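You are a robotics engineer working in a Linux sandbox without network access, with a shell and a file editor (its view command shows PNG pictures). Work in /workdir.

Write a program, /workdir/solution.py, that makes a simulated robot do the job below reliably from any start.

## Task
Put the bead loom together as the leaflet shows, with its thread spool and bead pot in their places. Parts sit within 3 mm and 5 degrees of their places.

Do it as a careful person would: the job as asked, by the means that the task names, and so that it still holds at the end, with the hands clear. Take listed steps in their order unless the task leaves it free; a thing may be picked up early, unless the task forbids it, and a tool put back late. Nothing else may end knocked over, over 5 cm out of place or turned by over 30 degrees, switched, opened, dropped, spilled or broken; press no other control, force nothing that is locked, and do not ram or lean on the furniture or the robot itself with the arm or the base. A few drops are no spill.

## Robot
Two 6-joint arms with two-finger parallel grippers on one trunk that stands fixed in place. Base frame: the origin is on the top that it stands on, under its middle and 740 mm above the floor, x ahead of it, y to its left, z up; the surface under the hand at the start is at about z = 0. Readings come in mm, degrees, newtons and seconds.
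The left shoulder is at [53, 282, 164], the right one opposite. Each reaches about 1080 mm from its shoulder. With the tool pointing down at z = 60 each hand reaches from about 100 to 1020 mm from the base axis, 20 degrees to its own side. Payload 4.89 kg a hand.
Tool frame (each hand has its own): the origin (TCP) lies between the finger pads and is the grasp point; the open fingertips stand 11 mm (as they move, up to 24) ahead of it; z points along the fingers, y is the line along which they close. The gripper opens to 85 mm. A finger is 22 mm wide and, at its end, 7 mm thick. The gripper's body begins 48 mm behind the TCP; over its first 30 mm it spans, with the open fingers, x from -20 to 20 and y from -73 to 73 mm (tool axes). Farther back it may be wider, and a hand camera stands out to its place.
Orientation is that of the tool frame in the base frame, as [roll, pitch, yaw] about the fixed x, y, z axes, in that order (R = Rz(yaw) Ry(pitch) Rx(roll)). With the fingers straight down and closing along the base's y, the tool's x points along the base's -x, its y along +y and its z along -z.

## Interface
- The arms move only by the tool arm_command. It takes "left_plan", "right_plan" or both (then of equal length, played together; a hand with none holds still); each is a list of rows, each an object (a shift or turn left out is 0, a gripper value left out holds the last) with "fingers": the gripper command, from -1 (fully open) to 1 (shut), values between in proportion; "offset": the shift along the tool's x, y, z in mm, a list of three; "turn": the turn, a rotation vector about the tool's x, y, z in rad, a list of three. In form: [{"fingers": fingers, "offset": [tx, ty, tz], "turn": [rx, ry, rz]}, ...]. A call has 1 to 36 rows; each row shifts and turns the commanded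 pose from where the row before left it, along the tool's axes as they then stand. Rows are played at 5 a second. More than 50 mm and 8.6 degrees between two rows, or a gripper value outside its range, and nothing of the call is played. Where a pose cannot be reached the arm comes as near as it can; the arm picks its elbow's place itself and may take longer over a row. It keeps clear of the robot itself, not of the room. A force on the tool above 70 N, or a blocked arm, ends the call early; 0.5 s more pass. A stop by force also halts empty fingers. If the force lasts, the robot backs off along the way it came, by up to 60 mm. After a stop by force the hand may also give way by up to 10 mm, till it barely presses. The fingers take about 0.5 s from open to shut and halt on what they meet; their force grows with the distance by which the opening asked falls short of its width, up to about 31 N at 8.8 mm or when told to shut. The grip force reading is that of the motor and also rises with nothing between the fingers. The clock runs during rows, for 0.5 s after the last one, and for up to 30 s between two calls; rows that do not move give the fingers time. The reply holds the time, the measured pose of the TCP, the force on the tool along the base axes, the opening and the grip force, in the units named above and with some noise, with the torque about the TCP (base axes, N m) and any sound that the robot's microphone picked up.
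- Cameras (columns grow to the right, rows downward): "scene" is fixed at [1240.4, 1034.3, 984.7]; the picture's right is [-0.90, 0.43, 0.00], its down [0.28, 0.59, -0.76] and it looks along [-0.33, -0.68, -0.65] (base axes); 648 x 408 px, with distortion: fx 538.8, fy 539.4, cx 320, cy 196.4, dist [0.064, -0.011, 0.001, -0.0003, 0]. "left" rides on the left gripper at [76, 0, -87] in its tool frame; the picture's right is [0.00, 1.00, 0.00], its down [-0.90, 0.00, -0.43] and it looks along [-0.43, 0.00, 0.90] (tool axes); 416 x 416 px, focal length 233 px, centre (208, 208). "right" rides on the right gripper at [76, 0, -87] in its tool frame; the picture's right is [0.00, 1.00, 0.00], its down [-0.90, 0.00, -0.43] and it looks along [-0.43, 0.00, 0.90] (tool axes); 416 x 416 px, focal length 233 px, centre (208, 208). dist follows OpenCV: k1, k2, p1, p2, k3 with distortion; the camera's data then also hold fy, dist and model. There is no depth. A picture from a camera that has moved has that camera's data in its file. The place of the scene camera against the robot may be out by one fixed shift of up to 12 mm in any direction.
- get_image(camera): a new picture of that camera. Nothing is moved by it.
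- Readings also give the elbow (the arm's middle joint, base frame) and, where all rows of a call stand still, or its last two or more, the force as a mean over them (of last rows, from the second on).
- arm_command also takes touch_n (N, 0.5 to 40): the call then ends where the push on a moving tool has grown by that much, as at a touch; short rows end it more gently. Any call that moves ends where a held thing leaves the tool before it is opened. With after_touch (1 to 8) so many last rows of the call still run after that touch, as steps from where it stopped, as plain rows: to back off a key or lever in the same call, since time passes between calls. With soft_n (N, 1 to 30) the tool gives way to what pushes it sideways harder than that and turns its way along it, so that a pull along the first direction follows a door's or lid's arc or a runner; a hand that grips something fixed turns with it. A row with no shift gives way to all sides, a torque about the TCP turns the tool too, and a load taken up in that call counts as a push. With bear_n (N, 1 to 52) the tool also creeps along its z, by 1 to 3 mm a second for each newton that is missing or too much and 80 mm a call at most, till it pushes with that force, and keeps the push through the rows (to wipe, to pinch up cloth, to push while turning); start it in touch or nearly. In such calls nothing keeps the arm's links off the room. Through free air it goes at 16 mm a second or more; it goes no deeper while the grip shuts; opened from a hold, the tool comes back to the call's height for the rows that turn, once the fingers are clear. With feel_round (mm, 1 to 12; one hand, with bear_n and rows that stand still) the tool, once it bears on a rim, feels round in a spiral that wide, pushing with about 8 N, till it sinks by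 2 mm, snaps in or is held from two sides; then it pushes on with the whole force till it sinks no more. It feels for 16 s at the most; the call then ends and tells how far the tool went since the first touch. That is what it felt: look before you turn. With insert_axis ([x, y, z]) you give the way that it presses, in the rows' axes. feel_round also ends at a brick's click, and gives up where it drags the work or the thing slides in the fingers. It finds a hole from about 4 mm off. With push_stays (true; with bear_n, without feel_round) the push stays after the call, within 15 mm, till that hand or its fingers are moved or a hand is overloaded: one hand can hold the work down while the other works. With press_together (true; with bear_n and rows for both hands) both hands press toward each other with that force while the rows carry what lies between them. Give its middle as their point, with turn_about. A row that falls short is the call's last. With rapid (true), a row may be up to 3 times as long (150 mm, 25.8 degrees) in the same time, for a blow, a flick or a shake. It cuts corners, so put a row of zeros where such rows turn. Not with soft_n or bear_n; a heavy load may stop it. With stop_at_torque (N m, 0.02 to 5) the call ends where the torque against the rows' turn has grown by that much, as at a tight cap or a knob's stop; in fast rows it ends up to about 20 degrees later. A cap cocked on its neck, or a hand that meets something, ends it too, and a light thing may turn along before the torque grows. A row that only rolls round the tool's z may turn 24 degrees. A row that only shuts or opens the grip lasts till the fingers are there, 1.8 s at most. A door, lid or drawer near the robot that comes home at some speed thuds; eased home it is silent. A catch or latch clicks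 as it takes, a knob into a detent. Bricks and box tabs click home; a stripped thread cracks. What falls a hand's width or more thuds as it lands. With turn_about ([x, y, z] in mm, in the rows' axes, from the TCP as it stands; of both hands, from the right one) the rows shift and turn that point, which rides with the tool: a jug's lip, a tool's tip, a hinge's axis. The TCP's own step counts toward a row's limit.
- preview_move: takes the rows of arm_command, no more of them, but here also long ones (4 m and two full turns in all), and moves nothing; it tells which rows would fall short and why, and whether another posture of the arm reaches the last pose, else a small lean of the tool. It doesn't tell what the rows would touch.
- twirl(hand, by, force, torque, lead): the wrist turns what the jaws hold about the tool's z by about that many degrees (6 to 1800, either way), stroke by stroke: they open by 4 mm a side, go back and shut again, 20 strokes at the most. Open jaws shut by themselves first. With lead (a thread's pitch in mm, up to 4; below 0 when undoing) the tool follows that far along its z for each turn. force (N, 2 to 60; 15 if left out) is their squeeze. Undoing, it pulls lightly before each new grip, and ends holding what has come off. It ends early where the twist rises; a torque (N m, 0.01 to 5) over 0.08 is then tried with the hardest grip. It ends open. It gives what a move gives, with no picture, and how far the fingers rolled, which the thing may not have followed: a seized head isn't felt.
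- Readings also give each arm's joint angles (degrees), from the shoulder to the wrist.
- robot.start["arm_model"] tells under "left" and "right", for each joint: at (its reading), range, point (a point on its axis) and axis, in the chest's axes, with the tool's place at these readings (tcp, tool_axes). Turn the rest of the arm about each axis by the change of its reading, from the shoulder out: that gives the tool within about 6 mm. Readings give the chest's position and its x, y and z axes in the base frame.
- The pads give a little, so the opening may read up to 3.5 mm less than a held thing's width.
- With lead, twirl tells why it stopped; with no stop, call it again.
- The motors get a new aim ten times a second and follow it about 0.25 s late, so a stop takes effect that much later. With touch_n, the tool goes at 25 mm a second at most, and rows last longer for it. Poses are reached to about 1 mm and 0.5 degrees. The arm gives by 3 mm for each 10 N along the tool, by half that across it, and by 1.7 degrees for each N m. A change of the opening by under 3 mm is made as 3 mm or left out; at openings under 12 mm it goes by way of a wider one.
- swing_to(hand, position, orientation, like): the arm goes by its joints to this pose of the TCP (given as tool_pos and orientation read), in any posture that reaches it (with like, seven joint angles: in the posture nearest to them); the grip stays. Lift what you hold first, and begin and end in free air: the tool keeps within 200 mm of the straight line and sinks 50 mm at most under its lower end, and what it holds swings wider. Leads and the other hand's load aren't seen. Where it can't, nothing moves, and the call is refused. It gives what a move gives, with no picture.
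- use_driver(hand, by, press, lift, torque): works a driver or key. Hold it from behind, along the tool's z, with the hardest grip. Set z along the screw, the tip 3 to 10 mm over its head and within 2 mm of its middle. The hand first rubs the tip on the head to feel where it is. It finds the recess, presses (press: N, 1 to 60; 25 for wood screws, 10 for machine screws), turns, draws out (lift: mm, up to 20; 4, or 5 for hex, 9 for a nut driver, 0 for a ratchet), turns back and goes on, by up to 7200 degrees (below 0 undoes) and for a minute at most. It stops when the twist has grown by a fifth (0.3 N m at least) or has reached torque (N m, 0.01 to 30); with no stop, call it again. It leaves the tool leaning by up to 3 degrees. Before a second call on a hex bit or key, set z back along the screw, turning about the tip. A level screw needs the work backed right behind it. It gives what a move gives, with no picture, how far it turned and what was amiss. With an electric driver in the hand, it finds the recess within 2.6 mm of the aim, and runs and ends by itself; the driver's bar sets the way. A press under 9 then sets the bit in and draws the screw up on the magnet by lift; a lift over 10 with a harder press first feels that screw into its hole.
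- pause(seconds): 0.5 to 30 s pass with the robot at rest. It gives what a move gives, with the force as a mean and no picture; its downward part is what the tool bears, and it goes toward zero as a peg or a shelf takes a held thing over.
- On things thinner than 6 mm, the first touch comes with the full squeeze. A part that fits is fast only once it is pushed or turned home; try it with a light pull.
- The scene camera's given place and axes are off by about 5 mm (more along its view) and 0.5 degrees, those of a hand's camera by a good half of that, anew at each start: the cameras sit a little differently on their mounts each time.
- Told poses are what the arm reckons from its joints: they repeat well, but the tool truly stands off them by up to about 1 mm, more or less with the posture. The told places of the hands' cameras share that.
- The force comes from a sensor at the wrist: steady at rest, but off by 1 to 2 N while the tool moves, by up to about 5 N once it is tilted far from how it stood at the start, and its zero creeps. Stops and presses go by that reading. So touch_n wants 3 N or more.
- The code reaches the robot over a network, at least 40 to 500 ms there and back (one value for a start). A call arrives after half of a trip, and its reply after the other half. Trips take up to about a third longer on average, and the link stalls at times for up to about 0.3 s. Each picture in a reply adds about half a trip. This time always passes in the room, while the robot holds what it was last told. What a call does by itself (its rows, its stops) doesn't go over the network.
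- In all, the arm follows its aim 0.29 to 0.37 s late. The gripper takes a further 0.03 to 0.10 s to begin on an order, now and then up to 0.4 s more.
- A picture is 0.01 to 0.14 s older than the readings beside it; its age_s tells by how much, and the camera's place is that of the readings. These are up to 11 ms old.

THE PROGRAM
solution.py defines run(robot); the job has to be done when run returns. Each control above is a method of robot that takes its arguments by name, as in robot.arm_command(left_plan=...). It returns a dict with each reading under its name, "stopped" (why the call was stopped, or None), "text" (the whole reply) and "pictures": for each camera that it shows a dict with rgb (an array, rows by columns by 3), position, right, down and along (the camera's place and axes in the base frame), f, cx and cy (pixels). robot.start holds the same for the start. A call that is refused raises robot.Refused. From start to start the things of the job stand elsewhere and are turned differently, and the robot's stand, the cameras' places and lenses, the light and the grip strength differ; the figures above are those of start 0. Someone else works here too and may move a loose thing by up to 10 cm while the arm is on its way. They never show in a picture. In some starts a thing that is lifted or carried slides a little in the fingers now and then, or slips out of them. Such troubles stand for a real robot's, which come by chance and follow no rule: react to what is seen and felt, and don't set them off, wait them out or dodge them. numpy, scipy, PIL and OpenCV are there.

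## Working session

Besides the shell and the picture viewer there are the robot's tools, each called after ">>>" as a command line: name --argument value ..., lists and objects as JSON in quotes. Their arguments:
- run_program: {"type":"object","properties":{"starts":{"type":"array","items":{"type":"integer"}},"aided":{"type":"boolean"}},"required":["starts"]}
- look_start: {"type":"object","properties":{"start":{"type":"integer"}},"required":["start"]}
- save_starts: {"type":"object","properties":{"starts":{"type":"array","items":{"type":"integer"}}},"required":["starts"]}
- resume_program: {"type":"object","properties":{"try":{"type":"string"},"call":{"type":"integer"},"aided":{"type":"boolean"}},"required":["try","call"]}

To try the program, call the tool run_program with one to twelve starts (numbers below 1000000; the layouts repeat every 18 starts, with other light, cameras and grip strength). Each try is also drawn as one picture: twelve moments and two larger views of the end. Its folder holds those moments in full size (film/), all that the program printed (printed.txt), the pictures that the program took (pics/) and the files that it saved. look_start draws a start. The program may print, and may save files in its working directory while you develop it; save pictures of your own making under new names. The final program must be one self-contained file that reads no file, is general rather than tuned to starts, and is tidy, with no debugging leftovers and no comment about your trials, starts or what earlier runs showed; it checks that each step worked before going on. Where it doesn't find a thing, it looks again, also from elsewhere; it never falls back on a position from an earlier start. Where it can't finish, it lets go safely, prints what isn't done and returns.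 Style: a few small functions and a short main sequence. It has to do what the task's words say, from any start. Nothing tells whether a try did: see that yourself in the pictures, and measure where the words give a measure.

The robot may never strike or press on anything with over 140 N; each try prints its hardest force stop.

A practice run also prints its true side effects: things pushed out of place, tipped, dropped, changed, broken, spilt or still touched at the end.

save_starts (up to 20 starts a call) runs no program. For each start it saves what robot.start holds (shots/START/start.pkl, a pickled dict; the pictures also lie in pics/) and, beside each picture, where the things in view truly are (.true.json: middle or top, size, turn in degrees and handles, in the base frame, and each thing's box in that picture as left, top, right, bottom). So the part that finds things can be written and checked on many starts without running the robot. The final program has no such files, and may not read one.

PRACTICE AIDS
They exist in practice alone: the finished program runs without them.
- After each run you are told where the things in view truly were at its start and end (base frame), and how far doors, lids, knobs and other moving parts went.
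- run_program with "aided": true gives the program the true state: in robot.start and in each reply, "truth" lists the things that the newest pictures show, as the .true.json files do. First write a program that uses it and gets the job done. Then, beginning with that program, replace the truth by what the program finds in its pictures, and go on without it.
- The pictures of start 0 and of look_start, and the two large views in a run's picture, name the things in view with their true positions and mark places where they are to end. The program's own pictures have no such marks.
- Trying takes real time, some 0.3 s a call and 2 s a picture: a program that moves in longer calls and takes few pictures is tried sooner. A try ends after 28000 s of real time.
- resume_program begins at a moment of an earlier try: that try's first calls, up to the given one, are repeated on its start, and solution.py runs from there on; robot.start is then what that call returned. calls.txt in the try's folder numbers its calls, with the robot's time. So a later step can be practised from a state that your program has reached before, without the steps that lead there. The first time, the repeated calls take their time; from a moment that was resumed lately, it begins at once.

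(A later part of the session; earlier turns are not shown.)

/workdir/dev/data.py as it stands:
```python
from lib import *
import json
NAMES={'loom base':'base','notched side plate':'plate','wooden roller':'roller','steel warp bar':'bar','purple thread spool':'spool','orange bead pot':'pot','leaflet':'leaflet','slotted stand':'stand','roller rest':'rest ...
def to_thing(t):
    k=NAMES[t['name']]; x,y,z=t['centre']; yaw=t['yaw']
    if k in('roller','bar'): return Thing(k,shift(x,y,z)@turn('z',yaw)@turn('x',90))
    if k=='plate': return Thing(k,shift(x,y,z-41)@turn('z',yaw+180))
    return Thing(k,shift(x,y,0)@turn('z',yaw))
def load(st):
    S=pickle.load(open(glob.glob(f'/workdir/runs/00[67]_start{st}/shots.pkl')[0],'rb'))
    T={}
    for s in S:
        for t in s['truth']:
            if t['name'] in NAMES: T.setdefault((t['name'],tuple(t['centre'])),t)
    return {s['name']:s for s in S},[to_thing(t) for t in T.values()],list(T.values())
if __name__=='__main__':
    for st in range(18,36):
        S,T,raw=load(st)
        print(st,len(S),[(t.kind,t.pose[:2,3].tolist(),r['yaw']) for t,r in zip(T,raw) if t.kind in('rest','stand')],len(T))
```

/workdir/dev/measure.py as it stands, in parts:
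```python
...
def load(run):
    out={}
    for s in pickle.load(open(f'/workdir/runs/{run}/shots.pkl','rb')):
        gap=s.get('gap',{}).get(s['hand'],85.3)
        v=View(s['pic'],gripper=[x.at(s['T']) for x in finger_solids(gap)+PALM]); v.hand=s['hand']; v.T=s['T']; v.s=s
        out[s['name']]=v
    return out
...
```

```bash
cd /workdir; cat src/d_see.py
```

```text
# ---------------------------------------------------------------- pictures

COLOURS = {      # red, green and blue, then how far hue and brightness may stray (as logarithms)
    "table": ((160, 160, 160), 0.035, 0.75), "card": ((172, 164, 155), 0.035, 0.9),
    "white": ((215, 207, 199), 0.08, 0.3), "steel": ((100, 100, 100), 0.06, 0.85),
    "wood": ((186, 144, 99), 0.1, 0.45), "well": ((167, 129, 90), 0.1, 0.5),
    "slot": ((104, 77, 51), 0.14, 0.55), "walnut": ((88, 64, 47), 0.13, 0.65),
    "teal": ((34, 92, 92), 0.45, 0.9), "red": ((145, 53, 50), 0.4, 0.8),
    "brass": ((150, 124, 72), 0.31, 0.9), "orange": ((222, 126, 64), 0.28, 0.55),
    "purple": ((70, 42, 90), 0.4, 0.8), "glass": ((98, 60, 47), 0.24, 0.6),
    "floor": ((140, 113, 91), 0.11, 0.9), "unknown": ((160, 160, 160), 1e-3, 1e-3)}
OPPONENT = np.array([[1, -1, 0], [0.5, 0.5, -1], [0.12, 0.12, 0.12]], np.float32)
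GAMMA = 2.2


def hues_of(rgb):
    """Two numbers that shade leaves unchanged, and the brightness."""
    return np.log(np.float32(rgb) + 8) @ np.float32([[1, 0, 1 / 3], [-1, 1, 1 / 3], [0, -1, 1 / 3]])


COLOUR_INDEX = {name: index for index, name in enumerate(COLOURS)}
COLOUR_HUES = hues_of([rgb for rgb, _, _ in COLOURS.values()])
COLOUR_SPANS = np.float32([(hue, hue, brightness) for _, hue, brightness in COLOURS.values()])


def likeness(hues, index):
    """From 0 to 1: how well the hues fit the colour, or the colours, with this index."""
    off = (hues - COLOUR_HUES[index]) / COLOUR_SPANS[index]
    return 1 / (1 + np.einsum("...i,...i", off, off) ** 2)


def commonest_grey(views):
    """The colour that most of the pale parts of these views have, which is the table's."""
    rgb = np.vstack([cv2.resize(view.rgb, (80, 80), interpolation=cv2.INTER_AREA).reshape(-1, 3) for view in views])
    rgb = rgb[(rgb.min(1) > 70) & (rgb.max(1) < 252)]
    hues = hues_of(rgb)[:, :2]
    alike = np.abs(hues[::50, None] - hues).max(2) < 0.015
    return np.median(rgb[alike[alike.sum(1).argmax()]], axis=0)


class Camera:
    """What has been learnt about a hand's camera: how it sits on its mount and how it renders the table."""

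    def __init__(self):
        self.mount, self.grey = np.eye(4), None


class View:
    """A picture, with the place that it was taken from and the parts of the gripper that it shows."""

    def __init__(self, picture, camera, gripper):
        self.camera, self.gripper = camera, gripper
        self.given = shift(*picture["position"])
        axes = np.stack([picture["right"], picture["down"], picture["along"]], 1)
        self.given[:3, :3] = Rotation.from_matrix(axes).as_matrix()
        self.nudge = np.eye(4)
        self.lens = np.array([[picture["f"], 0, picture["cx"] - 0.5], [0, picture["f"], picture["cy"] - 0.5], [0, 0, 1]])
        self.rgb = picture["rgb"]
        self.size = np.array(self.rgb.shape[1::-1])

    @cached_property
    def hues(self):
        rgb = self.rgb * (160 / self.camera.grey)
        rgb = np.where(self.rgb.min(2, keepdims=True) > 242, rgb.mean(2, keepdims=True), rgb)      # glare has no hue
        return hues_of(cv2.GaussianBlur(rgb, (0, 0), 0.7))

    @cached_property
    def bare(self):
        """From 0 to 1: how much each pixel looks like the table, which is grey and even."""
        brightness = self.hues[..., 2]
        variance = cv2.blur(brightness ** 2, (5, 5)) - cv2.blur(brightness, (5, 5)) ** 2
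        return self.likeness("table") / (1 + (variance / 0.07 ** 2) ** 2) * (self.rgb.max(2) < 248)

    @cached_property
    def tones(self):
        """The picture in linear light, where blur shifts no edge; a fourth layer sets card off from the table."""
        return np.dstack([np.float32(self.rgb / self.camera.grey) ** GAMMA @ OPPONENT.T, 0.3 * np.float32(self.likeness("card"))])

    @property
    def pose(self):
        return self.given @ self.camera.mount @ self.nudge

    @property
    def eye(self):
        return self.pose[:3, 3]

    def project(self, points):
        local = carry(inverse(self.pose), points)
        return (local @ self.lens[:2].T / np.maximum(local[..., 2:], 1e-3)).clip(-3e3, 3e3)

    def shows(self, pixels, margin=2):
        return ((pixels > margin) & (pixels < self.size - 1 - margin)).all(-1)

    def ground(self):
        """Where each pixel's line of sight meets the table's plane."""
        pixels = np.stack(np.meshgrid(*map(np.arange, self.size), [1]), -1)[:, :, 0]
        rays = np.float32(pixels) @ np.float32(self.pose[:3, :3] @ inverse(self.lens)).T
        return self.eye - rays * self.eye[2] / np.minimum(rays[..., 2:], -1e-3)

    def likeness(self, colour):
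        return likeness(self.hues, COLOUR_INDEX[colour])

    def unexplained(self, things):
        """Which pixels show neither the gripper nor one of these things."""
        expected = np.full(self.size[::-1], COLOUR_INDEX["unknown"], np.uint8)
        covered = np.zeros_like(expected)
        solids = [solid for thing in things for solid in thing.solids()]
        for solid in sorted(solids, key=lambda solid: solid.corners()[:, 2].max()) + self.gripper:
            corners = solid.corners()
            if carry(inverse(self.pose), corners)[:, 2].min() > 5:
                outline = cv2.convexHull(np.int32(self.project(corners).round()))
                image, value = (covered, 1) if solid.colour in ("card", "unknown") else (expected, COLOUR_INDEX[solid.colour])
                cv2.fillConvexPoly(image, outline, value)
                cv2.polylines(image, [outline], True, value, 3)
        return (likeness(self.hues, expected) < 0.3) & (covered == 0)


def sample(image, pixels):
    pixels = np.float32(pixels)
    return cv2.remap(image, pixels[..., 0], pixels[..., 1], cv2.INTER_CUBIC, borderMode=cv2.BORDER_REPLICATE)


# ---------------------------------------------------------------- fitting shapes by their edges

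def leeway(shifts, turns, frame=np.eye(4)):
    """How far a pose may be off, along and about a frame's axes: a matrix that turns six unit errors into a step."""
    return np.kron(np.eye(2), frame[:3, :3]) * np.r_[shifts, np.radians(turns)]


ON_TABLE = leeway((8, 8, 0), (0, 0, 5))
ARM_ERROR = leeway((0.5, 0.5, 0.5), (0.1, 0.1, 0.1))
MOUNT_ERROR = leeway((2.5, 2.5, 5), (0.3, 0.3, 0.3))


def in_seat(kind):
    """The leeway of a part that seems to be in a seat, where only a rod can be slanted."""
    return leeway((4, 4, 2), (4, 4, 4) if kind in RODS else (0, 0, 4))


def propped_up(kind):
    """The leeway of a part that lies on something. The pot's slant hardly shows, as its jar is clear."""
    return leeway((8, 8, 4), (0, 0, 5) if kind == "pot" else (4, 4, 5))


@dataclass
class Edges:
    """Points on a thing's edges that a view should show, and what should lie on their two sides."""
    points: np.ndarray       # in the thing's frame
    directions: np.ndarray
    contrast: np.ndarray     # the expected change of tone across the edge; zero where only the shading changes

    @property
    def trust(self):
        return np.where(self.contrast.any(1), 1, 0.4)


def in_line(thing, other, eye):
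    """Whether two things may overlap as seen from eye."""
    towards = np.array([each.middle - eye for each in (thing, other)])
    radii = np.array([np.linalg.norm(BOUNDS[each.kind].half) for each in (thing, other)])
    spans = np.arcsin(np.minimum(radii / np.linalg.norm(towards, axis=1), 1))
    return dot(*unit(towards)) > np.cos(spans.sum())


def visible_edges(thing, view, things):
    own, eye, focus = [solid for solid in thing.solids() if solid.colour != "glass"], view.eye, view.lens[0, 0]
    others = [other for other in things if other is not thing and in_line(thing, other, eye)]
    solids = own + [solid for other in others for solid in other.solids()] + view.gripper
    spacing = 3 * np.linalg.norm(thing.middle - eye) / focus
    points, directions = map(np.vstack, zip(*[solid.edges(eye, spacing) for solid in own if solid.colour != "unknown"]))
    keep = view.shows(view.project(points), 6) & (np.linalg.norm(np.cross(directions, unit(points - eye)), axis=1) > 0.25)
    if keep.any():
        keep[keep] = cast(solids, eye, points[keep])[0] > np.linalg.norm(points[keep] - eye, axis=1) - 0.4
    if not keep.any():
        return None
    points, directions = points[keep], directions[keep]
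    across = unit(np.cross(points - eye, directions)) * np.linalg.norm(points - eye, axis=1, keepdims=True) / focus
    beside = points + np.array([-2.2, -0.6, 0.6, 2.2])[:, None, None] * across
    _, met, faces = (found.reshape(4, -1) for found in cast(solids, eye, beside.reshape(-1, 3)))
    colours = [solid.colour for solid in solids] + ["table"]
    names = np.array(colours)[met]
    tones = np.array([np.r_[OPPONENT @ COLOURS[name][0], 60 * (name == "card")] for name in colours])[met]
    clean = (names[0] == names[1]) & (names[2] == names[3]) & (names != "unknown").all(0)
    crease = (faces[0] == faces[1]) & (faces[1] != faces[2]) & (faces[2] == faces[3])
    keep = clean & ((names[1] != names[2]) | crease)
    contrast = tones[2] - tones[1]
    contrast[np.linalg.norm(contrast, axis=1) < 25] = 0
    if keep.any():
        return Edges(carry(inverse(thing.pose), points[keep]), directions[keep] @ thing.pose[:3, :3], contrast[keep])


def match_edges(edges, pose, view, reach):
    """Looks across each edge for its step in the picture.

    Gives the points, the way across in pixels per mm, how far off the step lies in pixels, and its weight.
    """
    points, directions = carry(pose, edges.points), edges.directions @ pose[:3, :3].T
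    pixels = view.project(points)
    slopes = np.stack([view.project(points + 0.1 * axis) - pixels for axis in np.eye(3)], -1) / 0.1
    along = unit(np.einsum("nij,nj->ni", slopes, directions))
    normal = along[:, ::-1] * [-1, 1]
    offsets = np.arange(-reach - 1, reach + 1.01, 0.5)
    lines = pixels[:, None] + offsets[:, None] * normal[:, None]
    profile = sum(sample(view.tones, lines + side * along[:, None]) for side in (-1, 0, 1)) / 3
    gain = 160 / GAMMA / np.clip(profile[..., 2].mean(1) / 0.36, 0.03, None) ** (1 - 1 / GAMMA)
    change, offsets = (profile[:, 2:] - profile[:, :-2]) * gain[:, None, None], offsets[1:-1]
    known = edges.contrast.any(1)
    strength = np.where(known[:, None], dot(change, unit(edges.contrast)[:, None]), np.linalg.norm(change[..., :3], axis=2))
    before, here, after = strength[:, :-2], strength[:, 1:-1], strength[:, 2:]
    peaks = np.where((here >= before) & (here > after), np.maximum(here, 0), 0)
    best = np.arange(len(points)), (peaks * np.exp(-0.7 * (offsets[1:-1] / reach) ** 2)).argmax(1)
    bulge = np.maximum(2 * here[best] - before[best] - after[best], 1e-6)
    off = offsets[1:-1][best[1]] + np.clip(0.25 * (after[best] - before[best]) / bulge, -0.25, 0.25)
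    weight = np.clip((peaks[best] - 2) / 8, 0, 1) * edges.trust * view.shows(pixels)
    return points, np.einsum("nij,ni->nj", slopes, normal), off, weight


def motion_terms(points, pull, frame):
    """How a small step of a frame, in its own axes, moves points along pull."""
    axes = frame[:3, :3]
    return np.hstack([pull @ axes, np.cross(points - frame[:3, 3], pull) @ axes])


def fit(leeways, views, things, calibrate=False):
    """Moves things, each within its leeway, till their edges lie on those in the views.

    Tells for each what share of its edges was found. With calibrate, the cameras' mounts are corrected too.
    """
    cameras = {view.camera: MOUNT_ERROR for view in views if calibrate}
    free = {**leeways, **{view: ARM_ERROR for view in views}, **cameras}
    columns = {key: slice(6 * index, 6 * index + 6) for index, key in enumerate(free)}
    total = np.zeros(6 * len(free))
    for view in views:
        view.nudge = np.eye(4)
    widest = max([5] + [BOUNDS[thing.kind].half.max() / 15 for thing in leeways])
    for stage, reach in enumerate(np.geomspace(widest, 2.5, 6).tolist() + [2.5] * 2):
        if stage in (0, 4):
            edges = {(thing, view): visible_edges(thing, view, things) for thing in leeways for view in views}
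        normal, right = np.eye(len(total)), -total
        tally = {thing: np.array([0.0, 4.0]) for thing in leeways}
        for (thing, view), seen in edges.items():
            if seen is None:
                continue
            points, pull, off, weight = match_edges(seen, thing.pose, view, reach)
            tally[thing] += weight @ (np.abs(off) < 1.3), seen.trust.sum()
            terms = np.zeros((len(points), len(total)))
            terms[:, columns[thing]] = motion_terms(points, pull, shift(*thing.middle)) @ free[thing]
            for key in (view, view.camera) if calibrate else (view,):
                terms[:, columns[key]] = -motion_terms(points, pull, view.pose) @ free[key]
            weight = weight / (1 + (off / (0.3 * reach)) ** 2)
            normal += terms.T * weight @ terms
            right += terms.T * weight @ off
        change = np.linalg.solve(normal, right)
        total += change
        for thing in leeways:
            thing.pose = nudged(thing.kind, thing.pose, free[thing] @ change[columns[thing]])
        for view in views:
            view.nudge = view.nudge @ step_pose(ARM_ERROR @ change[columns[view]])
        for camera in cameras:
            camera.mount = camera.mount @ step_pose(MOUNT_ERROR @ change[columns[camera]])
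    return {thing: found / expected for thing, (found, expected) in tally.items()}


# ---------------------------------------------------------------- the table

CELL = 5.0
CELLS = np.stack(np.meshgrid(np.arange(140, 1200, CELL), np.arange(-900, 900, CELL), [0.0], indexing="ij"), -1)[:, :, 0]
TABLE_WIDTH = 1210.0
KIT_BEYOND = 380.0       # the kit lies on the far part of the table


def colour_map(colours, views, things):
    """For each cell of the table's plane, the share of views that show one of the colours there; NaN if none shows it."""
    votes, counts = np.zeros((2,) + CELLS.shape[:2])
    for view in views:
        pixels = view.project(CELLS)
        x, y = np.int32(pixels.round().clip(0, view.size - 1)).transpose(2, 0, 1)
        shown = view.shows(pixels) & view.unexplained(things)[y, x]
        votes += shown & (np.max([view.likeness(colour) for colour in colours], 0)[y, x] > 0.4)
        counts += shown
    return votes / np.where(counts > 0, counts, np.nan)


def table_top(views):
    """Which cells lie on the table: the palest stretch of its width, out to where that ends."""
    paleness = np.nan_to_num(colour_map(["table", "card"], views, []) - 0.5)
    sums = ndimage.uniform_filter1d(paleness, int(TABLE_WIDTH / CELL), axis=1, mode="constant").cumsum(0)
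    far, middle, _ = CELLS.reshape(-1, 3)[sums.argmax()]
    return (CELLS[..., 0] <= far + CELL) & (np.abs(CELLS[..., 1] - middle) < TABLE_WIDTH / 2)


def ground_clearance(things):
    """How far each cell lies from the nearest of these things, as seen from above."""
    cells = CELLS.reshape(-1, 3)
    away = [BOUNDS[thing.kind].at(thing.pose).distance(cells + thing.middle * UP) for thing in things]
    return np.min(away + [np.full(len(cells), np.inf)], 0).reshape(CELLS.shape[:2])


def open_ground(views, things, top):
    """Which cells hold nothing but these things: on the table, or beside it over the floor."""
    plain = np.where(top, ~(colour_map(["table"], views, things) < 0.4), colour_map(["floor"], views, things) > 0.4)
    clearance = ground_clearance(things)
    blots = ndimage.label(ndimage.binary_opening(~plain & (clearance > 15), np.ones((7, 7))))[0]
    free = ~np.isin(blots, blots[(blots > 0) & (clearance > 50)])      # blots that hug known things are their shadows
    return free & top | ndimage.binary_opening(free & ~top, np.ones((21, 21)))      # a chink beside the table is no room


def look_up(cells, points):
    """What a map of the cells holds at these points."""
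    index = np.int32(((points[..., :2] - CELLS[0, 0, :2]) / CELL).round().clip(0, np.array(cells.shape) - 1))
    return cells[index[..., 0], index[..., 1]]


# ---------------------------------------------------------------- finding things

HALO = 5.0
FOUND, LIKELY, CERTAIN = 0.6, 0.75, 0.9      # merits of a fit, which count the edges found and the colours met


def speckles(solids):
    """Points scattered over a shape, small pieces getting more than their share; their normals and colours."""
    chance = np.random.default_rng(0)
    shares = np.sqrt([(solid.colour != "unknown") * solid.half @ np.roll(solid.half, 1) for solid in solids])
    found = []
    for solid, count in zip(solids, np.int32(260 * shares / shares.sum())):
        points = carry(solid.pose, chance.uniform(-1, 1, (count, 3)) * solid.half)
        depths = solid.distance(points)
        normals = unit(np.stack([solid.distance(points + 1e-3 * axis) - depths for axis in np.eye(3)], 1))
        points -= depths[:, None] * normals
        bare = np.all([other.distance(points) > (-1 if other is solid else 0.005) for other in solids], 0)
        found.append(np.c_[points, normals, np.full(count, COLOUR_INDEX[solid.colour])][bare])
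    found = np.vstack(found)
    return found[:, :3], found[:, 3:6], np.int32(found[:, 6])


class Search:
    """Looks for a thing in views, by the colours that the other things don't explain and then by its edges."""

    def __init__(self, model, views, others, area=None):
        self.model, self.kind, self.views, self.others = model, model.kind, views, others
        self.chance, self.seats = np.random.default_rng(len(others)), free_seats(self.kind, others, others)
        self.size = BOUNDS[self.kind].half.max()
        self.scale = max(1, self.size / 50)
        self.points, self.normals, colours = speckles(replace(model, pose=np.eye(4)).solids())
        colours, self.layers = np.unique(colours, return_inverse=True)
        self.open, self.votes = [view.unexplained(others) for view in views], []
        for view in views:
            hits = np.stack([likeness(view.hues, index) for index in colours])
            self.votes.append(hits * (area is None or look_up(area, view.ground())) - self.scale * view.bare)

    def scores(self, poses):
        """High where the thing's own colours lie on it and not beside it, below zero where it would cover bare table."""
        points = np.vstack([self.points, self.points + HALO * self.normals])
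        points = np.float32(np.c_[points, np.ones(len(points))].T)
        total, weights = 0, 0.1 * len(self.points)
        for view, is_open, votes in zip(self.views, self.open, self.votes):
            local = inverse(view.pose) @ poses
            x, y, depth = (np.float32(view.lens @ local[:, :3]) @ points).reshape(len(poses), 3, 2, -1).transpose(1, 2, 0, 3)
            x, y = (np.int32((value / np.maximum(depth, 1)).clip(0, limit - 1) + 0.5) for value, limit in zip((x, y), view.size))
            shown = (x > 0) & (x < view.size[0] - 1) & (y > 0) & (y < view.size[1] - 1) & (depth > 1) & is_open[y, x]
            towards = unit(np.einsum("nij,ni->nj", local[:, :3, :3], -(local @ BOUNDS[self.kind].pose[:, 3])[:, :3]))
            weight = np.maximum(np.float32(towards) @ np.float32(self.normals.T), 0) * shown.all(0)
            on, beside = votes[self.layers, y, x]
            total, weights = total + dot(weight, on - 0.5 * np.maximum(beside, 0)), weights + weight.sum(1)
        return total / weights

    def guesses(self, count, propped):
        """Poses that put some point of the thing on some pixel of its colour: on the table, or propped up."""
        poses, grounds = [np.zeros((0, 4, 4))], [view.ground() for view in self.views]
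        for layer in set(self.layers):
            spots = [ground[is_open & (votes[layer] > 0.5)] for ground, is_open, votes in zip(grounds, self.open, self.votes)]
            sights = np.vstack([np.c_[each, view.eye - each] for each, view in zip(spots, self.views)])
            share = int(count * np.mean(self.layers == layer)) if len(sights) else 0
            spots, rays = np.hsplit(self.chance.choice(sights, share), 2)
            batch = step_pose(np.outer(self.chance.uniform(0, 2 * np.pi, share), np.r_[0, 0, 0, UP]))
            batch = batch @ self.chance.choice(ATTITUDES[self.kind], share)
            if propped:
                tilts = self.chance.normal(size=(share, 2)) * self.chance.choice([0, 0.1, 0.5], (share, 1)) * (self.kind != "pot")
                heights = self.chance.choice([5, 5, 10, 20, 20, 35, 55, 80], share)
                batch = nudged(self.kind, batch, np.c_[np.outer(heights, UP), tilts, np.zeros(share)])
            points = carry(batch, self.chance.choice(self.points[self.layers == layer], share)[:, None])[:, 0]
            batch[:, :3, 3] += spots + rays * points[:, 2:] / rays[:, 2:] - points
            poses.append(batch)
        return np.vstack(poses)

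    def climb(self, poses, spread):
        """The best poses that random steps find near these, best first and without repeats."""
        for scale in np.geomspace(1.5, 0.15, 10):
            steps = scale * self.chance.normal(size=(len(poses), 28, 6)) * (self.chance.random((len(poses), 28, 6)) < 0.6)
            steps[:, 0] = 0
            trials = nudged(self.kind, poses[:, None], steps @ spread.T)
            scores = self.scores(trials.reshape(-1, 4, 4)).reshape(trials.shape[:2])
            poses, scores = trials[np.arange(len(poses)), scores.argmax(1)], scores.max(1)
        distinct = []
        for pose in poses[np.argsort(-scores)][:(scores > 0.5 * scores.max()).sum()]:
            if all(max(mismatch(self.kind, pose, other)) > max(12, self.size / 5) for other in distinct):
                distinct.append(pose)
        return distinct

    def fitted(self, pose, spread):
        """The merit of fitting the thing's edges from this pose, and the pose that comes of it."""
        trial = replace(self.model, pose=pose)
        share = fit({trial: spread}, self.views, self.others)[trial]
        note("    fit", self.kind, trial.middle, round(share, 2), self.scores(trial.pose[None]))
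        return share + 0.5 * self.scores(trial.pose[None])[0], trial.pose

    def is_seated(self, pose):
        return any(sits_at(Thing(self.kind, pose), seat) for seat in self.seats)

    def judged(self, pose, spread):
        """The same, with more merit for a pose in a free seat, and less for one that floats or sinks into other things."""
        merit, pose = self.fitted(pose, spread)
        if self.kind in RODS and not self.is_seated(pose):
            laid = laid_down(self.kind, pose, self.others)
            if max(mismatch(self.kind, pose, laid)) > 0.7:
                merit, pose = max((merit - 0.2, pose), self.fitted(laid, ON_TABLE), key=itemgetter(0))
        sunk = np.mean(distances(carry(pose, self.points - 2 * self.normals), self.others, 0) < -0.5)
        return merit + (0.1 if self.is_seated(pose) else -sunk), pose

    def best_fit(self, poses, spread):
        """The best of the fits from these poses; a second try along the thing's length frees one that caught short."""
        if not len(poses):
            return 0, None
        best = max((self.judged(pose, spread) for pose in poses), key=itemgetter(0))
        along = np.eye(3)[BOUNDS[self.kind].half.argmax()] * self.size / 6
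        slide = spread @ np.linalg.pinv(spread) @ np.r_[best[1][:3, :3] @ along, 0, 0, 0]
        retries = [self.judged(moved(best[1], sign * slide[:3]), spread) for sign in (-1, 1) if best[0] < CERTAIN]
        return max([best] + retries, key=itemgetter(0))

    def best_guess(self, area, propped):
        """The best fit that random guesses in the area lead to. Things whose ends look alike are tried both ways round."""
        seeds = []
        for _ in range(round(self.scale)):
            poses = self.guesses(8000, propped)
            middles = (poses @ BOUNDS[self.kind].pose[:, 3])[:, :3]
            poses = poses[look_up(area, middles) & (distances(middles, self.others, 1) > 0)]
            seeds += list(poses[np.argsort(-self.scores(poses))[:24]]) if len(poses) else []
        spread = propped_up(self.kind) if propped else ON_TABLE
        poses = self.climb(np.array(seeds), spread * np.repeat([self.scale, 2], 3))[:5] if seeds else []
        poses += [pose @ turn("z", 180) for pose in poses if self.kind in ("base", "rest", "stand", "leaflet", "plate")]
        return self.best_fit(poses, spread)


def locate(model, views, others, spread):
    """The merit and pose of the best fit near where a thing is expected."""
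    search = Search(model, views, others)
    merit, pose = search.judged(model.pose, spread)
    if merit < CERTAIN:
        nearby = search.climb(np.tile(model.pose, (6, 1, 1)), spread)[:2]
        merit, pose = better_of(model.kind, (merit, pose), search.best_fit([model.pose] + nearby, spread))
    if SHAPES[model.kind][0].round:
        pose = pose @ step_pose(-step_between(model.pose, pose) * np.r_[0, 0, 0, UP])
    note("  locate", model.kind, round(merit, 2), pose)
    return merit, pose


def find(model, views, others, top, best=(0, None)):
    """The merit and pose of the best fit anywhere on the kit's part of the table, given the best one so far."""
    kind, area = model.kind, ndimage.binary_erosion(top, iterations=4) & (CELLS[..., 0] > KIT_BEYOND)
    search = Search(model, views, others, top if kind == "leaflet" else area)
    seats = [seat for seat in search.seats if search.scores(seat[None]) > 0.1]
    best = better_of(kind, best, search.best_fit(seats, in_seat(kind)))
    for propped in (False, True) if kind in PLACES else (False,):
        if best[0] < CERTAIN:
            best = better_of(kind, best, search.best_guess(area, propped))
    note("  find", model.kind, round(best[0], 2), best[1])
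    return best


def better_of(kind, first, second):
    """Of two fits the first, which is the likelier one, unless the second is clearly better and truly another."""
    if first[0] < FOUND:
        return max(first, second, key=itemgetter(0))
    if second[0] < first[0] + 0.05:
        return first
    away, turned = mismatch(kind, first[1], second[1])
    return second if away > 3 or turned > 10 else first


def locate_held(part, tool, view, others):
    """The merit and pose of the best fit for a part between the pads of this tool."""
    return Search(part, [view], others).fitted(part.pose, leeway((0, 1.2, 0), (0.4, 0.8, 0.4), tool))
```

```bash
cd /workdir; ls runs | tail -10; d=$(ls -d runs/022*96*); ls $d $d/film | head -60; grep -n -E "PLAN|SETBACK|shoved|pinch" $d/log.txt | cut -c1-260
```

```text
021_start82
021_start83
022_start84
022_start85
022_start86
022_start87
022_start88
022_start89
022_start95
022_start96
runs/022_start96:
calls.txt
events.pkl
film
film.png
log.txt
pics
printed.txt
shots.pkl
solution.py

runs/022_start96/film:
00_0s.png
01_37s.png
02_88s.png
03_134s.png
04_189s.png
05_238s.png
06_332s.png
07_411s.png
08_569s.png
09_788s.png
10_875s.png
11_991s.png
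134: 316 ==== PLAN plate ('right', np.float64(0.3), array([ 811.8, -447.6,    5. ]), array([ 853.9, -195.1,    8. ]), array([-0., -0., -1.]), array([ 0.,  0., -1.])) []
188: 359 ==== PLAN plate ('right', np.float64(0.3), array([ 808.3, -400.9,    5. ]), array([ 772.4, -177.7,    8. ]), array([-0., -0., -1.]), array([ 0.,  0., -1.])) []
238: 392 ==== PLAN plate ('right', np.float64(0.5), array([ 804.6, -355. ,    5. ]), array([816.4,  40.2,   8. ]), array([ 0.,  0., -1.]), array([ 0.,  0., -1.])) []
279: 416 ==== PLAN plate ('right', np.float64(2.2), array([ 800.8, -310.3,    5. ]), array([898.3,  23.9,   8. ]), array([ 0.3,  0. , -0.9]), array([ 0.1,  0.3, -0.9])) [('right', array([ 409.9, -568.1]))]
283: 419 AUDIT before pinch leaflet:0.6,0.8,0.0/-0.5
293: 430 AUDIT shoved leaflet:1.9,-0.8,0.0/-0.5
294: 434 ==== PLAN plate ('right', np.float64(2.2), array([ 800.8, -310.3,    5. ]), array([898.3,  23.9,   8. ]), array([ 0.3,  0. , -0.9]), array([ 0.1,  0.3, -0.9])) []
339: 474 ==== PLAN spool ('right', np.float64(0.0), array([ 843.4, -563. ,    0. ]), array([ 829.1, -112.5,   20. ]), array([-0., -0., -1.]), array([ 0., -0., -1.])) []
350: 482 ==== PLAN spool ('right', np.float64(0.0), array([ 892.3, -540.9,    0. ]), array([ 829.1, -112.5,   20. ]), array([ 0.,  0., -1.]), array([ 0., -0., -1.])) []
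389: 513 ==== PLAN pot ('right', np.float64(2.3), array([824.5, 202.1,   0. ]), array([842.8, -41. ,  12. ]), array([ 0.1,  0.5, -0.9]), array([-0.2,  0.5, -0.9])) []
433: 536 ==== PLAN roller ('right', np.float64(7.0), array([980.6, -69.3,  11.5]), array([ 809.9, -200.7,   56. ]), array([ 0.3,  0.1, -0.9]), array([ 0., -0., -1.])) []
477: 564 ==== PLAN roller ('left', np.float64(11.0), array([1002.2,   50.9,   11.5]), array([861.2,  46.4,  56. ]), array([ 0.3, -0.2, -0.9]), array([ 0.2, -0.1, -1. ])) [('left', array([414.6, 454.8]))]
482: 569 AUDIT before pinch leaflet:-0.0,-0.2,0.0/0.0
490: 576 SETBACK the leaflet did not get to its place
585: 658 ==== PLAN roller ('left', np.float64(11.1), array([1002.3,   50.9,   11.5]), array([861. ,  47.2,  56. ]), array([ 0.3, -0.2, -0.9]), array([ 0.2, -0.1, -1. ])) []
635: 710 ==== PLAN bar ('left', np.float64(4.0), array([753. , 262.1,   6. ]), array([854. ,  19.6,  82.5]), array([ 0.,  0., -1.]), array([-0. , -0.2, -1. ])) []
691: 735 ==== PLAN bar ('left', np.float64(4.6), array([887. , 333.2,   6. ]), array([ 816.5, -168.6,   82.5]), array([ 0.2, -0. , -1. ]), array([ 0.1, -0.4, -0.9])) []
751: 765 AUDIT before pinch leaflet:1.4,0.7,0.0/-1.0
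761: 773 AUDIT shoved leaflet:1.1,1.3,0.0/0.0
```

```bash
cd /workdir; d=runs/022_start96; sed -n 478,495p $d/log.txt | cut -c1-260; cat $d/printed.txt; python3 - <<'E'
import pickle
S=pickle.load(open('/workdir/runs/022_start96/shots.pkl','rb'))
for t in S[0]['truth']: print(t['name'],t['centre'],t.get('yaw'),t.get('size'))
seen={}
for s in S[:14]:
    for t in s['truth']: seen[(t['name'],tuple(t['centre']))]=t
for k,t in seen.items(): print(k,t.get('yaw'),t.get('size'))
E
```

```text
 567 right 483.6 19 {} [ 399.7 -558.7  451.1] 36.3 [0.2, -0.6, -0.3] 
 567 left 485.2 2 {} [399.7 558.1 450.8] 44.7 [0.6, 0.4, -0.3] 
 568 left 489.4 17 {} [637.7 135.  314. ] 44.7 [-0.2, -0.5, -0.2] 
 569 shot 45
 569 AUDIT before pinch leaflet:-0.0,-0.2,0.0/0.0
 569 left 491.6 6 {} [618.2 134.5 280.3] 44.7 [0.0, -0.9, 0.0] 
 570 left 495.0 13 {'touch_n': 4} [595.9 135.1 240.4] 44.7 [-0.2, -0.8, -0.1] 
 571 left 496.6 2 {} [596.2 135.  240.8] 2.7 [0.8, -0.9, 1.2] 
 572 left 498.8 7 {} [595.3 134.8 252.3] 2.7 [-0.5, -0.7, -3.1] 
 575 left 506.8 38 {} [409.8 497.2 257. ] 3.9 [16.6, 12.1, 4.9] 
 575 left 508.0 38 {} [407.3 499.7 257.6] 4.5 [19.9, 13.8, 6.8] 
 576 left 509.5 11 {'touch_n': 5} [408.9 500.5 257.1] 3.9 [6.1, 4.3, -3.2] stopped in row 4 (left hand): the force on the tool changed by as much as was asked; the commanded pose now li
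 576 SETBACK the leaflet did not get to its place
 577 left 511.7 7 {'touch_n': 4} [408.  500.4 268.7] 3.9 [2.6, 3.1, -4.8] 
 577 left 513.8 2 {} [408.3 501.  269.1] 15.9 [0.1, 0.5, -0.2] 
 578 left 516.4 9 {} [396.7 522.4 318.5] 15.9 [0.4, -0.7, 0.0] 
 579 shot 46
 579 left 518.0 2 {} [396.7 522.4 318.5] 0.0 [0.5, -0.7, -0.2] 
Setback: the leaflet did not get to its place.
Not done: a leaflet is not back in its place
loom base [834.0, -77.0, 26.0] 79.0 [310.0, 128.0, 52.0]
notched side plate [811.0, -447.0, 46.0] 4.0 [60.0, 12.0, 82.0]
notched side plate [807.0, -401.0, 46.0] 4.0 [60.0, 12.0, 82.0]
notched side plate [803.0, -355.0, 46.0] 4.0 [60.0, 12.0, 82.0]
notched side plate [800.0, -309.0, 46.0] 4.0 [60.0, 12.0, 82.0]
wooden roller [979.0, -69.0, 11.0] -156.0 [23.0, 118.0, 23.0]
steel warp bar [752.0, 262.0, 6.0] -159.0 [12.0, 118.0, 12.0]
wooden roller [1001.0, 51.0, 11.0] -64.0 [23.0, 118.0, 23.0]
steel warp bar [887.0, 334.0, 6.0] -98.0 [12.0, 118.0, 12.0]
purple thread spool [841.0, -562.0, 19.0] 11.0 [32.0, 30.0, 38.0]
orange bead pot [824.0, 201.0, 18.0] -111.0 [40.0, 40.0, 35.0]
leaflet [540.0, -339.0, 133.0] 86.0 [420.0, 193.0, 265.0]
leaflet [554.0, 135.0, 133.0] -90.0 [420.0, 193.0, 265.0]
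white gemstone [250.0, -307.0, 12.0] -90.0 [15.0, 15.0, 13.0]
brass collar [263.0, -90.0, 24.0] -90.0 [189.0, 167.0, 11.0]
small stone tray [250.0, -352.0, 6.0] -90.0 [190.0, 200.0, 12.0]
('loom base', (834.0, -77.0, 26.0)) 79.0 [310.0, 128.0, 52.0]
('notched side plate', (811.0, -447.0, 46.0)) 4.0 [60.0, 12.0, 82.0]
('notched side plate', (807.0, -401.0, 46.0)) 4.0 [60.0, 12.0, 82.0]
('notched side plate', (803.0, -355.0, 46.0)) 4.0 [60.0, 12.0, 82.0]
('notched side plate', (800.0, -309.0, 46.0)) 4.0 [60.0, 12.0, 82.0]
('wooden roller', (979.0, -69.0, 11.0)) -156.0 [23.0, 118.0, 23.0]
('steel warp bar', (752.0, 262.0, 6.0)) -159.0 [12.0, 118.0, 12.0]
('wooden roller', (1001.0, 51.0, 11.0)) -64.0 [23.0, 118.0, 23.0]
('steel warp bar', (887.0, 334.0, 6.0)) -98.0 [12.0, 118.0, 12.0]
('purple thread spool', (841.0, -562.0, 19.0)) 11.0 [32.0, 30.0, 38.0]
('orange bead pot', (824.0, 201.0, 18.0)) -111.0 [40.0, 40.0, 35.0]
('leaflet', (540.0, -339.0, 133.0)) 86.0 [420.0, 193.0, 265.0]
('leaflet', (554.0, 135.0, 133.0)) -90.0 [420.0, 193.0, 265.0]
('white gemstone', (250.0, -307.0, 12.0)) -90.0 [15.0, 15.0, 13.0]
('brass collar', (263.0, -90.0, 24.0)) -90.0 [189.0, 167.0, 11.0]
('small stone tray', (250.0, -352.0, 6.0)) -90.0 [190.0, 200.0, 12.0]
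('roller rest', (943.0, 216.0, 12.0)) 79.0 [188.0, 100.0, 24.0]
('slotted stand', (805.0, -378.0, 8.0)) 94.0 [184.0, 84.0, 15.0]
```

View /workdir/runs/022_start96/film/09_788s.png

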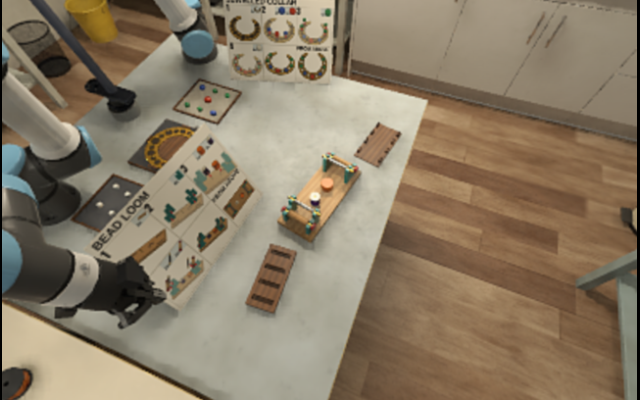

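```bash
cd /workdir; cat dev/lib.py | head -40; cat dev/rp.py | head -60; ls runs/022_start96/pics | sed -n 40,56p; sed -n 1,3p runs/022_start96/calls.txt; grep -n -E "49[0-9]\.|50[0-9]\." runs/022_start96/calls.txt | cut -c1-200
```

```text
import glob,pickle,os
_src=''.join(open(f).read() for f in sorted(glob.glob('/workdir/src/*.py')))
def note(*a): print(*a)
def audit(*a): pass
exec(compile(_src,'/workdir/solution_all.py','exec'))
open('/workdir/solution_all.py','w').write(_src)
def overlay(view,things,others=(),scale=3,crop=True,reach=3):
    im=cv2.resize(np.clip(view.rgb*(160/view.camera.grey),0,255).astype('u1')[:,:,::-1],None,fx=scale,fy=scale,interpolation=cv2.INTER_CUBIC)
    allp=[]
    for t in things:
        e=visible_edges(t,view,others)
        if e is None: continue
        P,g,off,w=match_edges(e,t.pose,view,reach)
        px=(view.project(P)+.5)*scale-.5; allp.append(px)
        for p,o,ww in zip(px,off,w):
            c=(255,0,0) if ww<0.1 else (0,255,0) if abs(o)<0.7 else (0,0,255)
            cv2.circle(im,(int(round(p[0])),int(round(p[1]))),1,c,-1)
    if crop and allp:
        a=np.vstack(allp); lo=np.maximum(a.min(0)-25,0).astype(int); hi=(a.max(0)+25).astype(int)
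        im=im[lo[1]:hi[1],lo[0]:hi[0]]
    return im
def tile(ims,out,cell=(400,400),cols=3):
    o=[]
    for im in ims:
        s=min(cell[0]/im.shape[1],cell[1]/im.shape[0])
        im=cv2.resize(im,None,fx=s,fy=s,interpolation=cv2.INTER_AREA if s<1 else cv2.INTER_LINEAR)[:cell[1],:cell[0]]
        c=np.zeros((cell[1],cell[0],3),'u1');c[:im.shape[0],:im.shape[1]]=im;o.append(c)
    while len(o)%cols:o.append(o[0]*0)
    cv2.imwrite(out,np.vstack([np.hstack(o[i:i+cols]) for i in range(0,len(o),cols)]))
# replay helpers for runs of the real program
import sys,time; sys.path.insert(0,'/workdir/dev')
from data import *
import lib
np.set_printoptions(precision=1,suppress=True,linewidth=170)
def load_run(run):
    d=glob.glob(f'/workdir/runs/{run}')[0]
    return pickle.load(open(d+'/shots.pkl','rb')),pickle.load(open(d+'/events.pkl','rb'))
def views_of(shots,fresh=False,cams=None):
    cams=cams or {h:Camera() for h in SIDES}
    V=[View(s['pic'],cams[s['hand']],[x.at(s['T'],1) for x in finger_solids(s['gap'])+PALM]) for s in shots]
    for h,c in cams.items():
        own=[s for s in shots if s['hand']==h]
        if not own: continue
        if fresh or own[-1]['grey'] is None: c.grey=commonest_grey([v for v in V if v.camera is c])
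        else: c.grey,c.mount=own[-1]['grey'],own[-1]['mount']
    return V
def truth_of(shots):
    T={}
    for s in shots:
        for t in s['truth'] or []:
            if t['name'] in NAMES: T.setdefault((t['name'],tuple(np.round(t['centre'],0))),t)
    return [to_thing(t) for t in T.values()],list(T.values())
def mapim(m): return np.uint8(m[::-1,::-1]*255)
060_right.png
068_right.json
068_right.png
073_right.json
073_right.png
085_right.json
085_right.png
088_right.json
088_right.png
095_right.json
095_right.png
099_right.json
099_right.png
109_right.json
109_right.png
111_right.json
111_right.png
1 1.6 s arm_command
2 4.0 s arm_command
3 4.1 s get_image
197:197 491.6 s arm_command
198:198 495.0 s arm_command
199:199 496.6 s arm_command
200:200 498.8 s arm_command
201:201 506.8 s arm_command
202:202 508.0 s arm_command
203:203 509.5 s arm_command
```

```bash
cd /workdir; python3 - <<'E'
from PIL import Image
a=Image.open('runs/022_start96/film/08_569s.png'); b=Image.open('runs/022_start96/film/11_991s.png')
print(a.size)
im=Image.new('RGB',(1280,640))
im.paste(a.crop((60,0,380,160)).resize((640,320),Image.LANCZOS),(0,0)); im.paste(b.crop((60,0,380,160)).resize((640,320),Image.LANCZOS),(640,0))
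im.paste(a.resize((512,320)),(0,320)); im.paste(b.resize((512,320)),(640,320))
im.save('/tmp/v1.png')
E
```

```text
(640, 400)
```

View /tmp/v1.png

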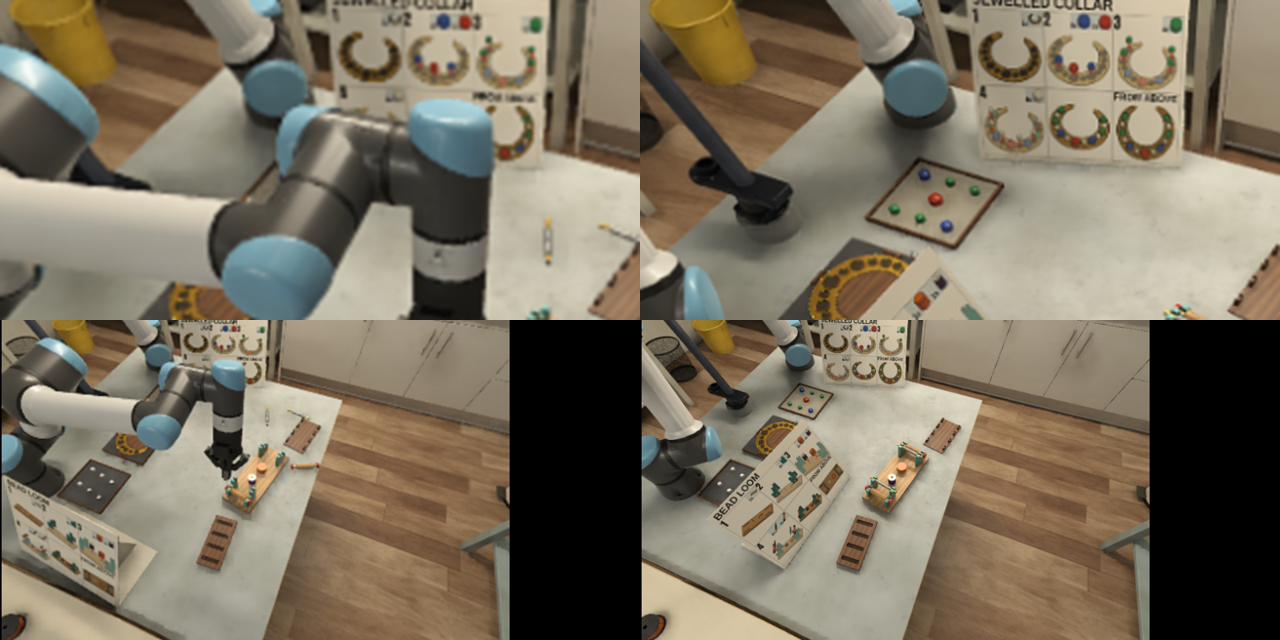

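```bash
cd /workdir; python3 - <<'E'
import glob,re,collections
import numpy as np
R=collections.defaultdict(list); L=collections.defaultdict(list)
for d in sorted(glob.glob('runs/01[5-9]*')+glob.glob('runs/02*')):
    try: ls=open(d+'/log.txt').read().split('\n')
    except: continue
    kind=None;f=None
    for i,l in enumerate(ls):
        w=l.split()
        if 'PLAN' in l: kind=w[3]
        if 'first touch' in l[:18]: f=float(w[-1])
        if w[1:2]==['height']:
            h=float(w[-1])
            if abs(f)>2.5 or abs(h)>2.5: R[kind].append('%s:%.1f>%.1f'%(d[5:8]+d[14:],f,h))
            L[kind].append(h)
for k in R: print(k,len(L[k]),np.percentile(L[k],[5,25,50,75,90]),R[k])
E
grep -n -B12 -A12 "height 5.8" runs/022_start88/log.txt | cut -c1-330
```

```text
plate 111 [-0.55 -0.    0.4   1.05  6.1 ] ['01972:11.3>0.0', '01972:10.6>-0.3', '01972:9.1>0.3', '01972:12.5>0.6', '01973:10.5>0.3', '01973:9.8>0.1', '01973:10.6>-0.0', '01974:11.0>-0.1', '01974:11.3>0.8', '01974:12.1>-0.2', '01975:12.4>0.2', '01975:10.6>1.1', '01975:5.2>4.7', '02076:10.4>-0.2', '02076:9.9>0.4', '02076:10.5>0.8', '02077:10.4>-0.8', '02077:9.6>-0.6', '02077:9.0>-0.6', '02077:9.6>0.5', '02078:16.1>16.3', '02078:15.5>14.7', '02078:15.0>13.4', '02078:18.0>8.9', '02078:11.6>-0.0', '02079:10.3>-0.2', '02091:10.5>-0.5', '02091:11.5>0.2', '02093:11.0>0.1', '02093:9.8>-0.4', '02180:12.1>0.6', '02180:11.3>0.3', '02180:3.0>3.0', '02181:9.1>8.8', '02181:5.0>5.0', '02181:10.1>-0.1', '02181:11.1>0.1', '02181:10.6>0.4', '02181:10.8>0.8', '02181:11.3>0.8', '02182:14.7>3.8', '02182:6.1>6.1', '02182:11.6>0.3', '02182:11.5>0.8', '02183:-7.0>-7.0', '02183:11.6>-0.2', '02183:11.3>3.5', '02284:10.7>-0.8', '02284:11.4>0.2', '02284:10.0>0.3', '02285:11.8>0.1', '02285:11.0>0.5', '02285:10.7>0.6', '02286:11.7>0.7',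 '02286:11.1>0.6', '02286:9.5>-0.3', '02287:11.9>0.1', '02287:28.8>28.8', '02287:30.2>30.2', '02287:28.2>28.2', '02287:11.8>0.6', '02288:10.4>1.1', '02288:11.5>1.3', '02288:9.8>0.5', '02289:14.0>5.6', '02289:14.9>14.9', '02289:4.4>4.4', '02289:11.7>-0.2', '02289:17.2>17.2', '02289:6.2>6.2', '02289:10.8>0.2', '02295:9.7>0.4', '02295:9.8>-0.0', '02295:10.6>0.8', '02296:13.0>1.1', '02296:11.9>0.2', '02296:9.2>0.2', '02296:9.3>0.2']
spool 29 [-0.72 -0.2   0.2   0.5   1.32] ['01972:30.3>0.9', '01974:10.2>0.0', '01975:30.3>1.4', '02093:30.3>0.2', '02180:30.7>0.5', '02180:16.1>16.1', '02180:29.2>-0.2', '02181:31.6>0.5', '02183:31.0>0.4', '02284:18.0>0.2', '02287:29.7>0.0', '02288:31.1>1.4', '02295:30.5>0.1', '02296:31.1>1.1']
pot 30 [-0.4   -0.075  0.3    0.725  3.5  ] ['01974:6.7>0.3', '01975:17.6>12.8', '02076:6.8>0.1', '02077:6.6>0.3', '02078:4.3>4.5', '02079:6.2>0.2', '02091:6.1>0.2', '02093:6.0>0.3', '02180:7.0>-0.3', '02180:6.1>-0.1', '02181:7.5>0.3', '02182:6.3>1.1', '02182:3.1>3.5', '02183:6.6>-0.1', '02286:5.7>-0.2', '02288:5.8>0.3', '02289:3.1>3.5', '02295:6.1>0.3']
bar 42 [-0.495  0.2    0.55   0.875  1.29 ] ['01974:10.0>10.1', '02183:6.4>-0.4', '02288:11.3>5.8']
roller 54 [-0.57 -0.1   0.3   0.7   1.21] ['02180:7.7>0.9', '02284:18.3>11.2', '02284:17.4>-0.0', '02296:10.8>2.1']
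614- 629     fit bar [825.6 -77.6 101.2] 0.72 [0.2]
615- 630     fit base [791.4  11.5  26. ] 0.81 [0.1]
616- 630     fit base [791.4  11.5  26. ] 0.81 [0.1]
617- 631     fit base [791.4  11.5  26. ] 0.81 [0.1]
618- 631     fit base [782.5  38.5  26. ] 0.23 [0.1]
619- 632     fit base [801.5 -12.5  26. ] 0.18 [-0.4]
620- 632   locate base 0.87 [791.4  11.5   0.    0.    0.  -69.3]
621- 632 AUDIT aiming bar:-1.4,-1.6,0.2/0.4 base:1.4,-1.5,0.0/-0.3
622- 632 left 636.5 2 {} [823.2 -73.2 120.6] 12.1 [-0.3, -0.7, -1.5] 
623- 634 left 638.4 17 {'touch_n': 4} [823.5 -73.  113.8] 12.1 [-0.1, 0.3, 0.5] stopped in row 7 (left hand): the force on the tool changed by as much as was asked; the commanded pose now li
624- 634 first touch 11.3
625- 648 left 655.4 2 {'bear_n': 3, 'feel_round': 4, 'insert_axis': [0.006981260297961551, 0.1736439459833311, 0.9847837539419456]} [816.3 -76.5 108.3] 12.1 [0.3, 1.0, -0.1] stopped in row 2 (left hand): it sank and bears again, or is held from two sides; the commanded pose is now th
626: 648 height 5.8
627- 649 left 656.7 2 {} [816.4 -76.5 108.3] 26.1 [0.3, 0.4, -0.8] 
628- 650 left 659.3 9 {} [811.  -68.5 162.6] 26.1 [-0.4, 0.1, -1.3] 
629- 650 shot 59
630- 650     fit base [791.5  10.8  26. ] 0.73 [0.2]
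631- 650     fit base [791.5  10.8  26. ] 0.73 [0.2]
632- 651     fit base [791.5  10.8  26. ] 0.73 [0.2]
633- 651     fit base [784.5  34.5  26. ] 0.23 [-0.]
634- 651     fit base [801.4 -11.4  26. ] 0.22 [-0.5]
635- 651   locate base 0.84 [791.5  10.8   0.    0.    0.  -69.3]
636- 651     fit bar [823.9 -78.8  84. ] 0.79 [0.3]
637- 651     fit bar [823.1 -79.5  82.5] 0.68 [0.3]
638- 651   locate bar 0.92 [823.1 -79.5  82.5 -89.8  80.  -70. ]
```

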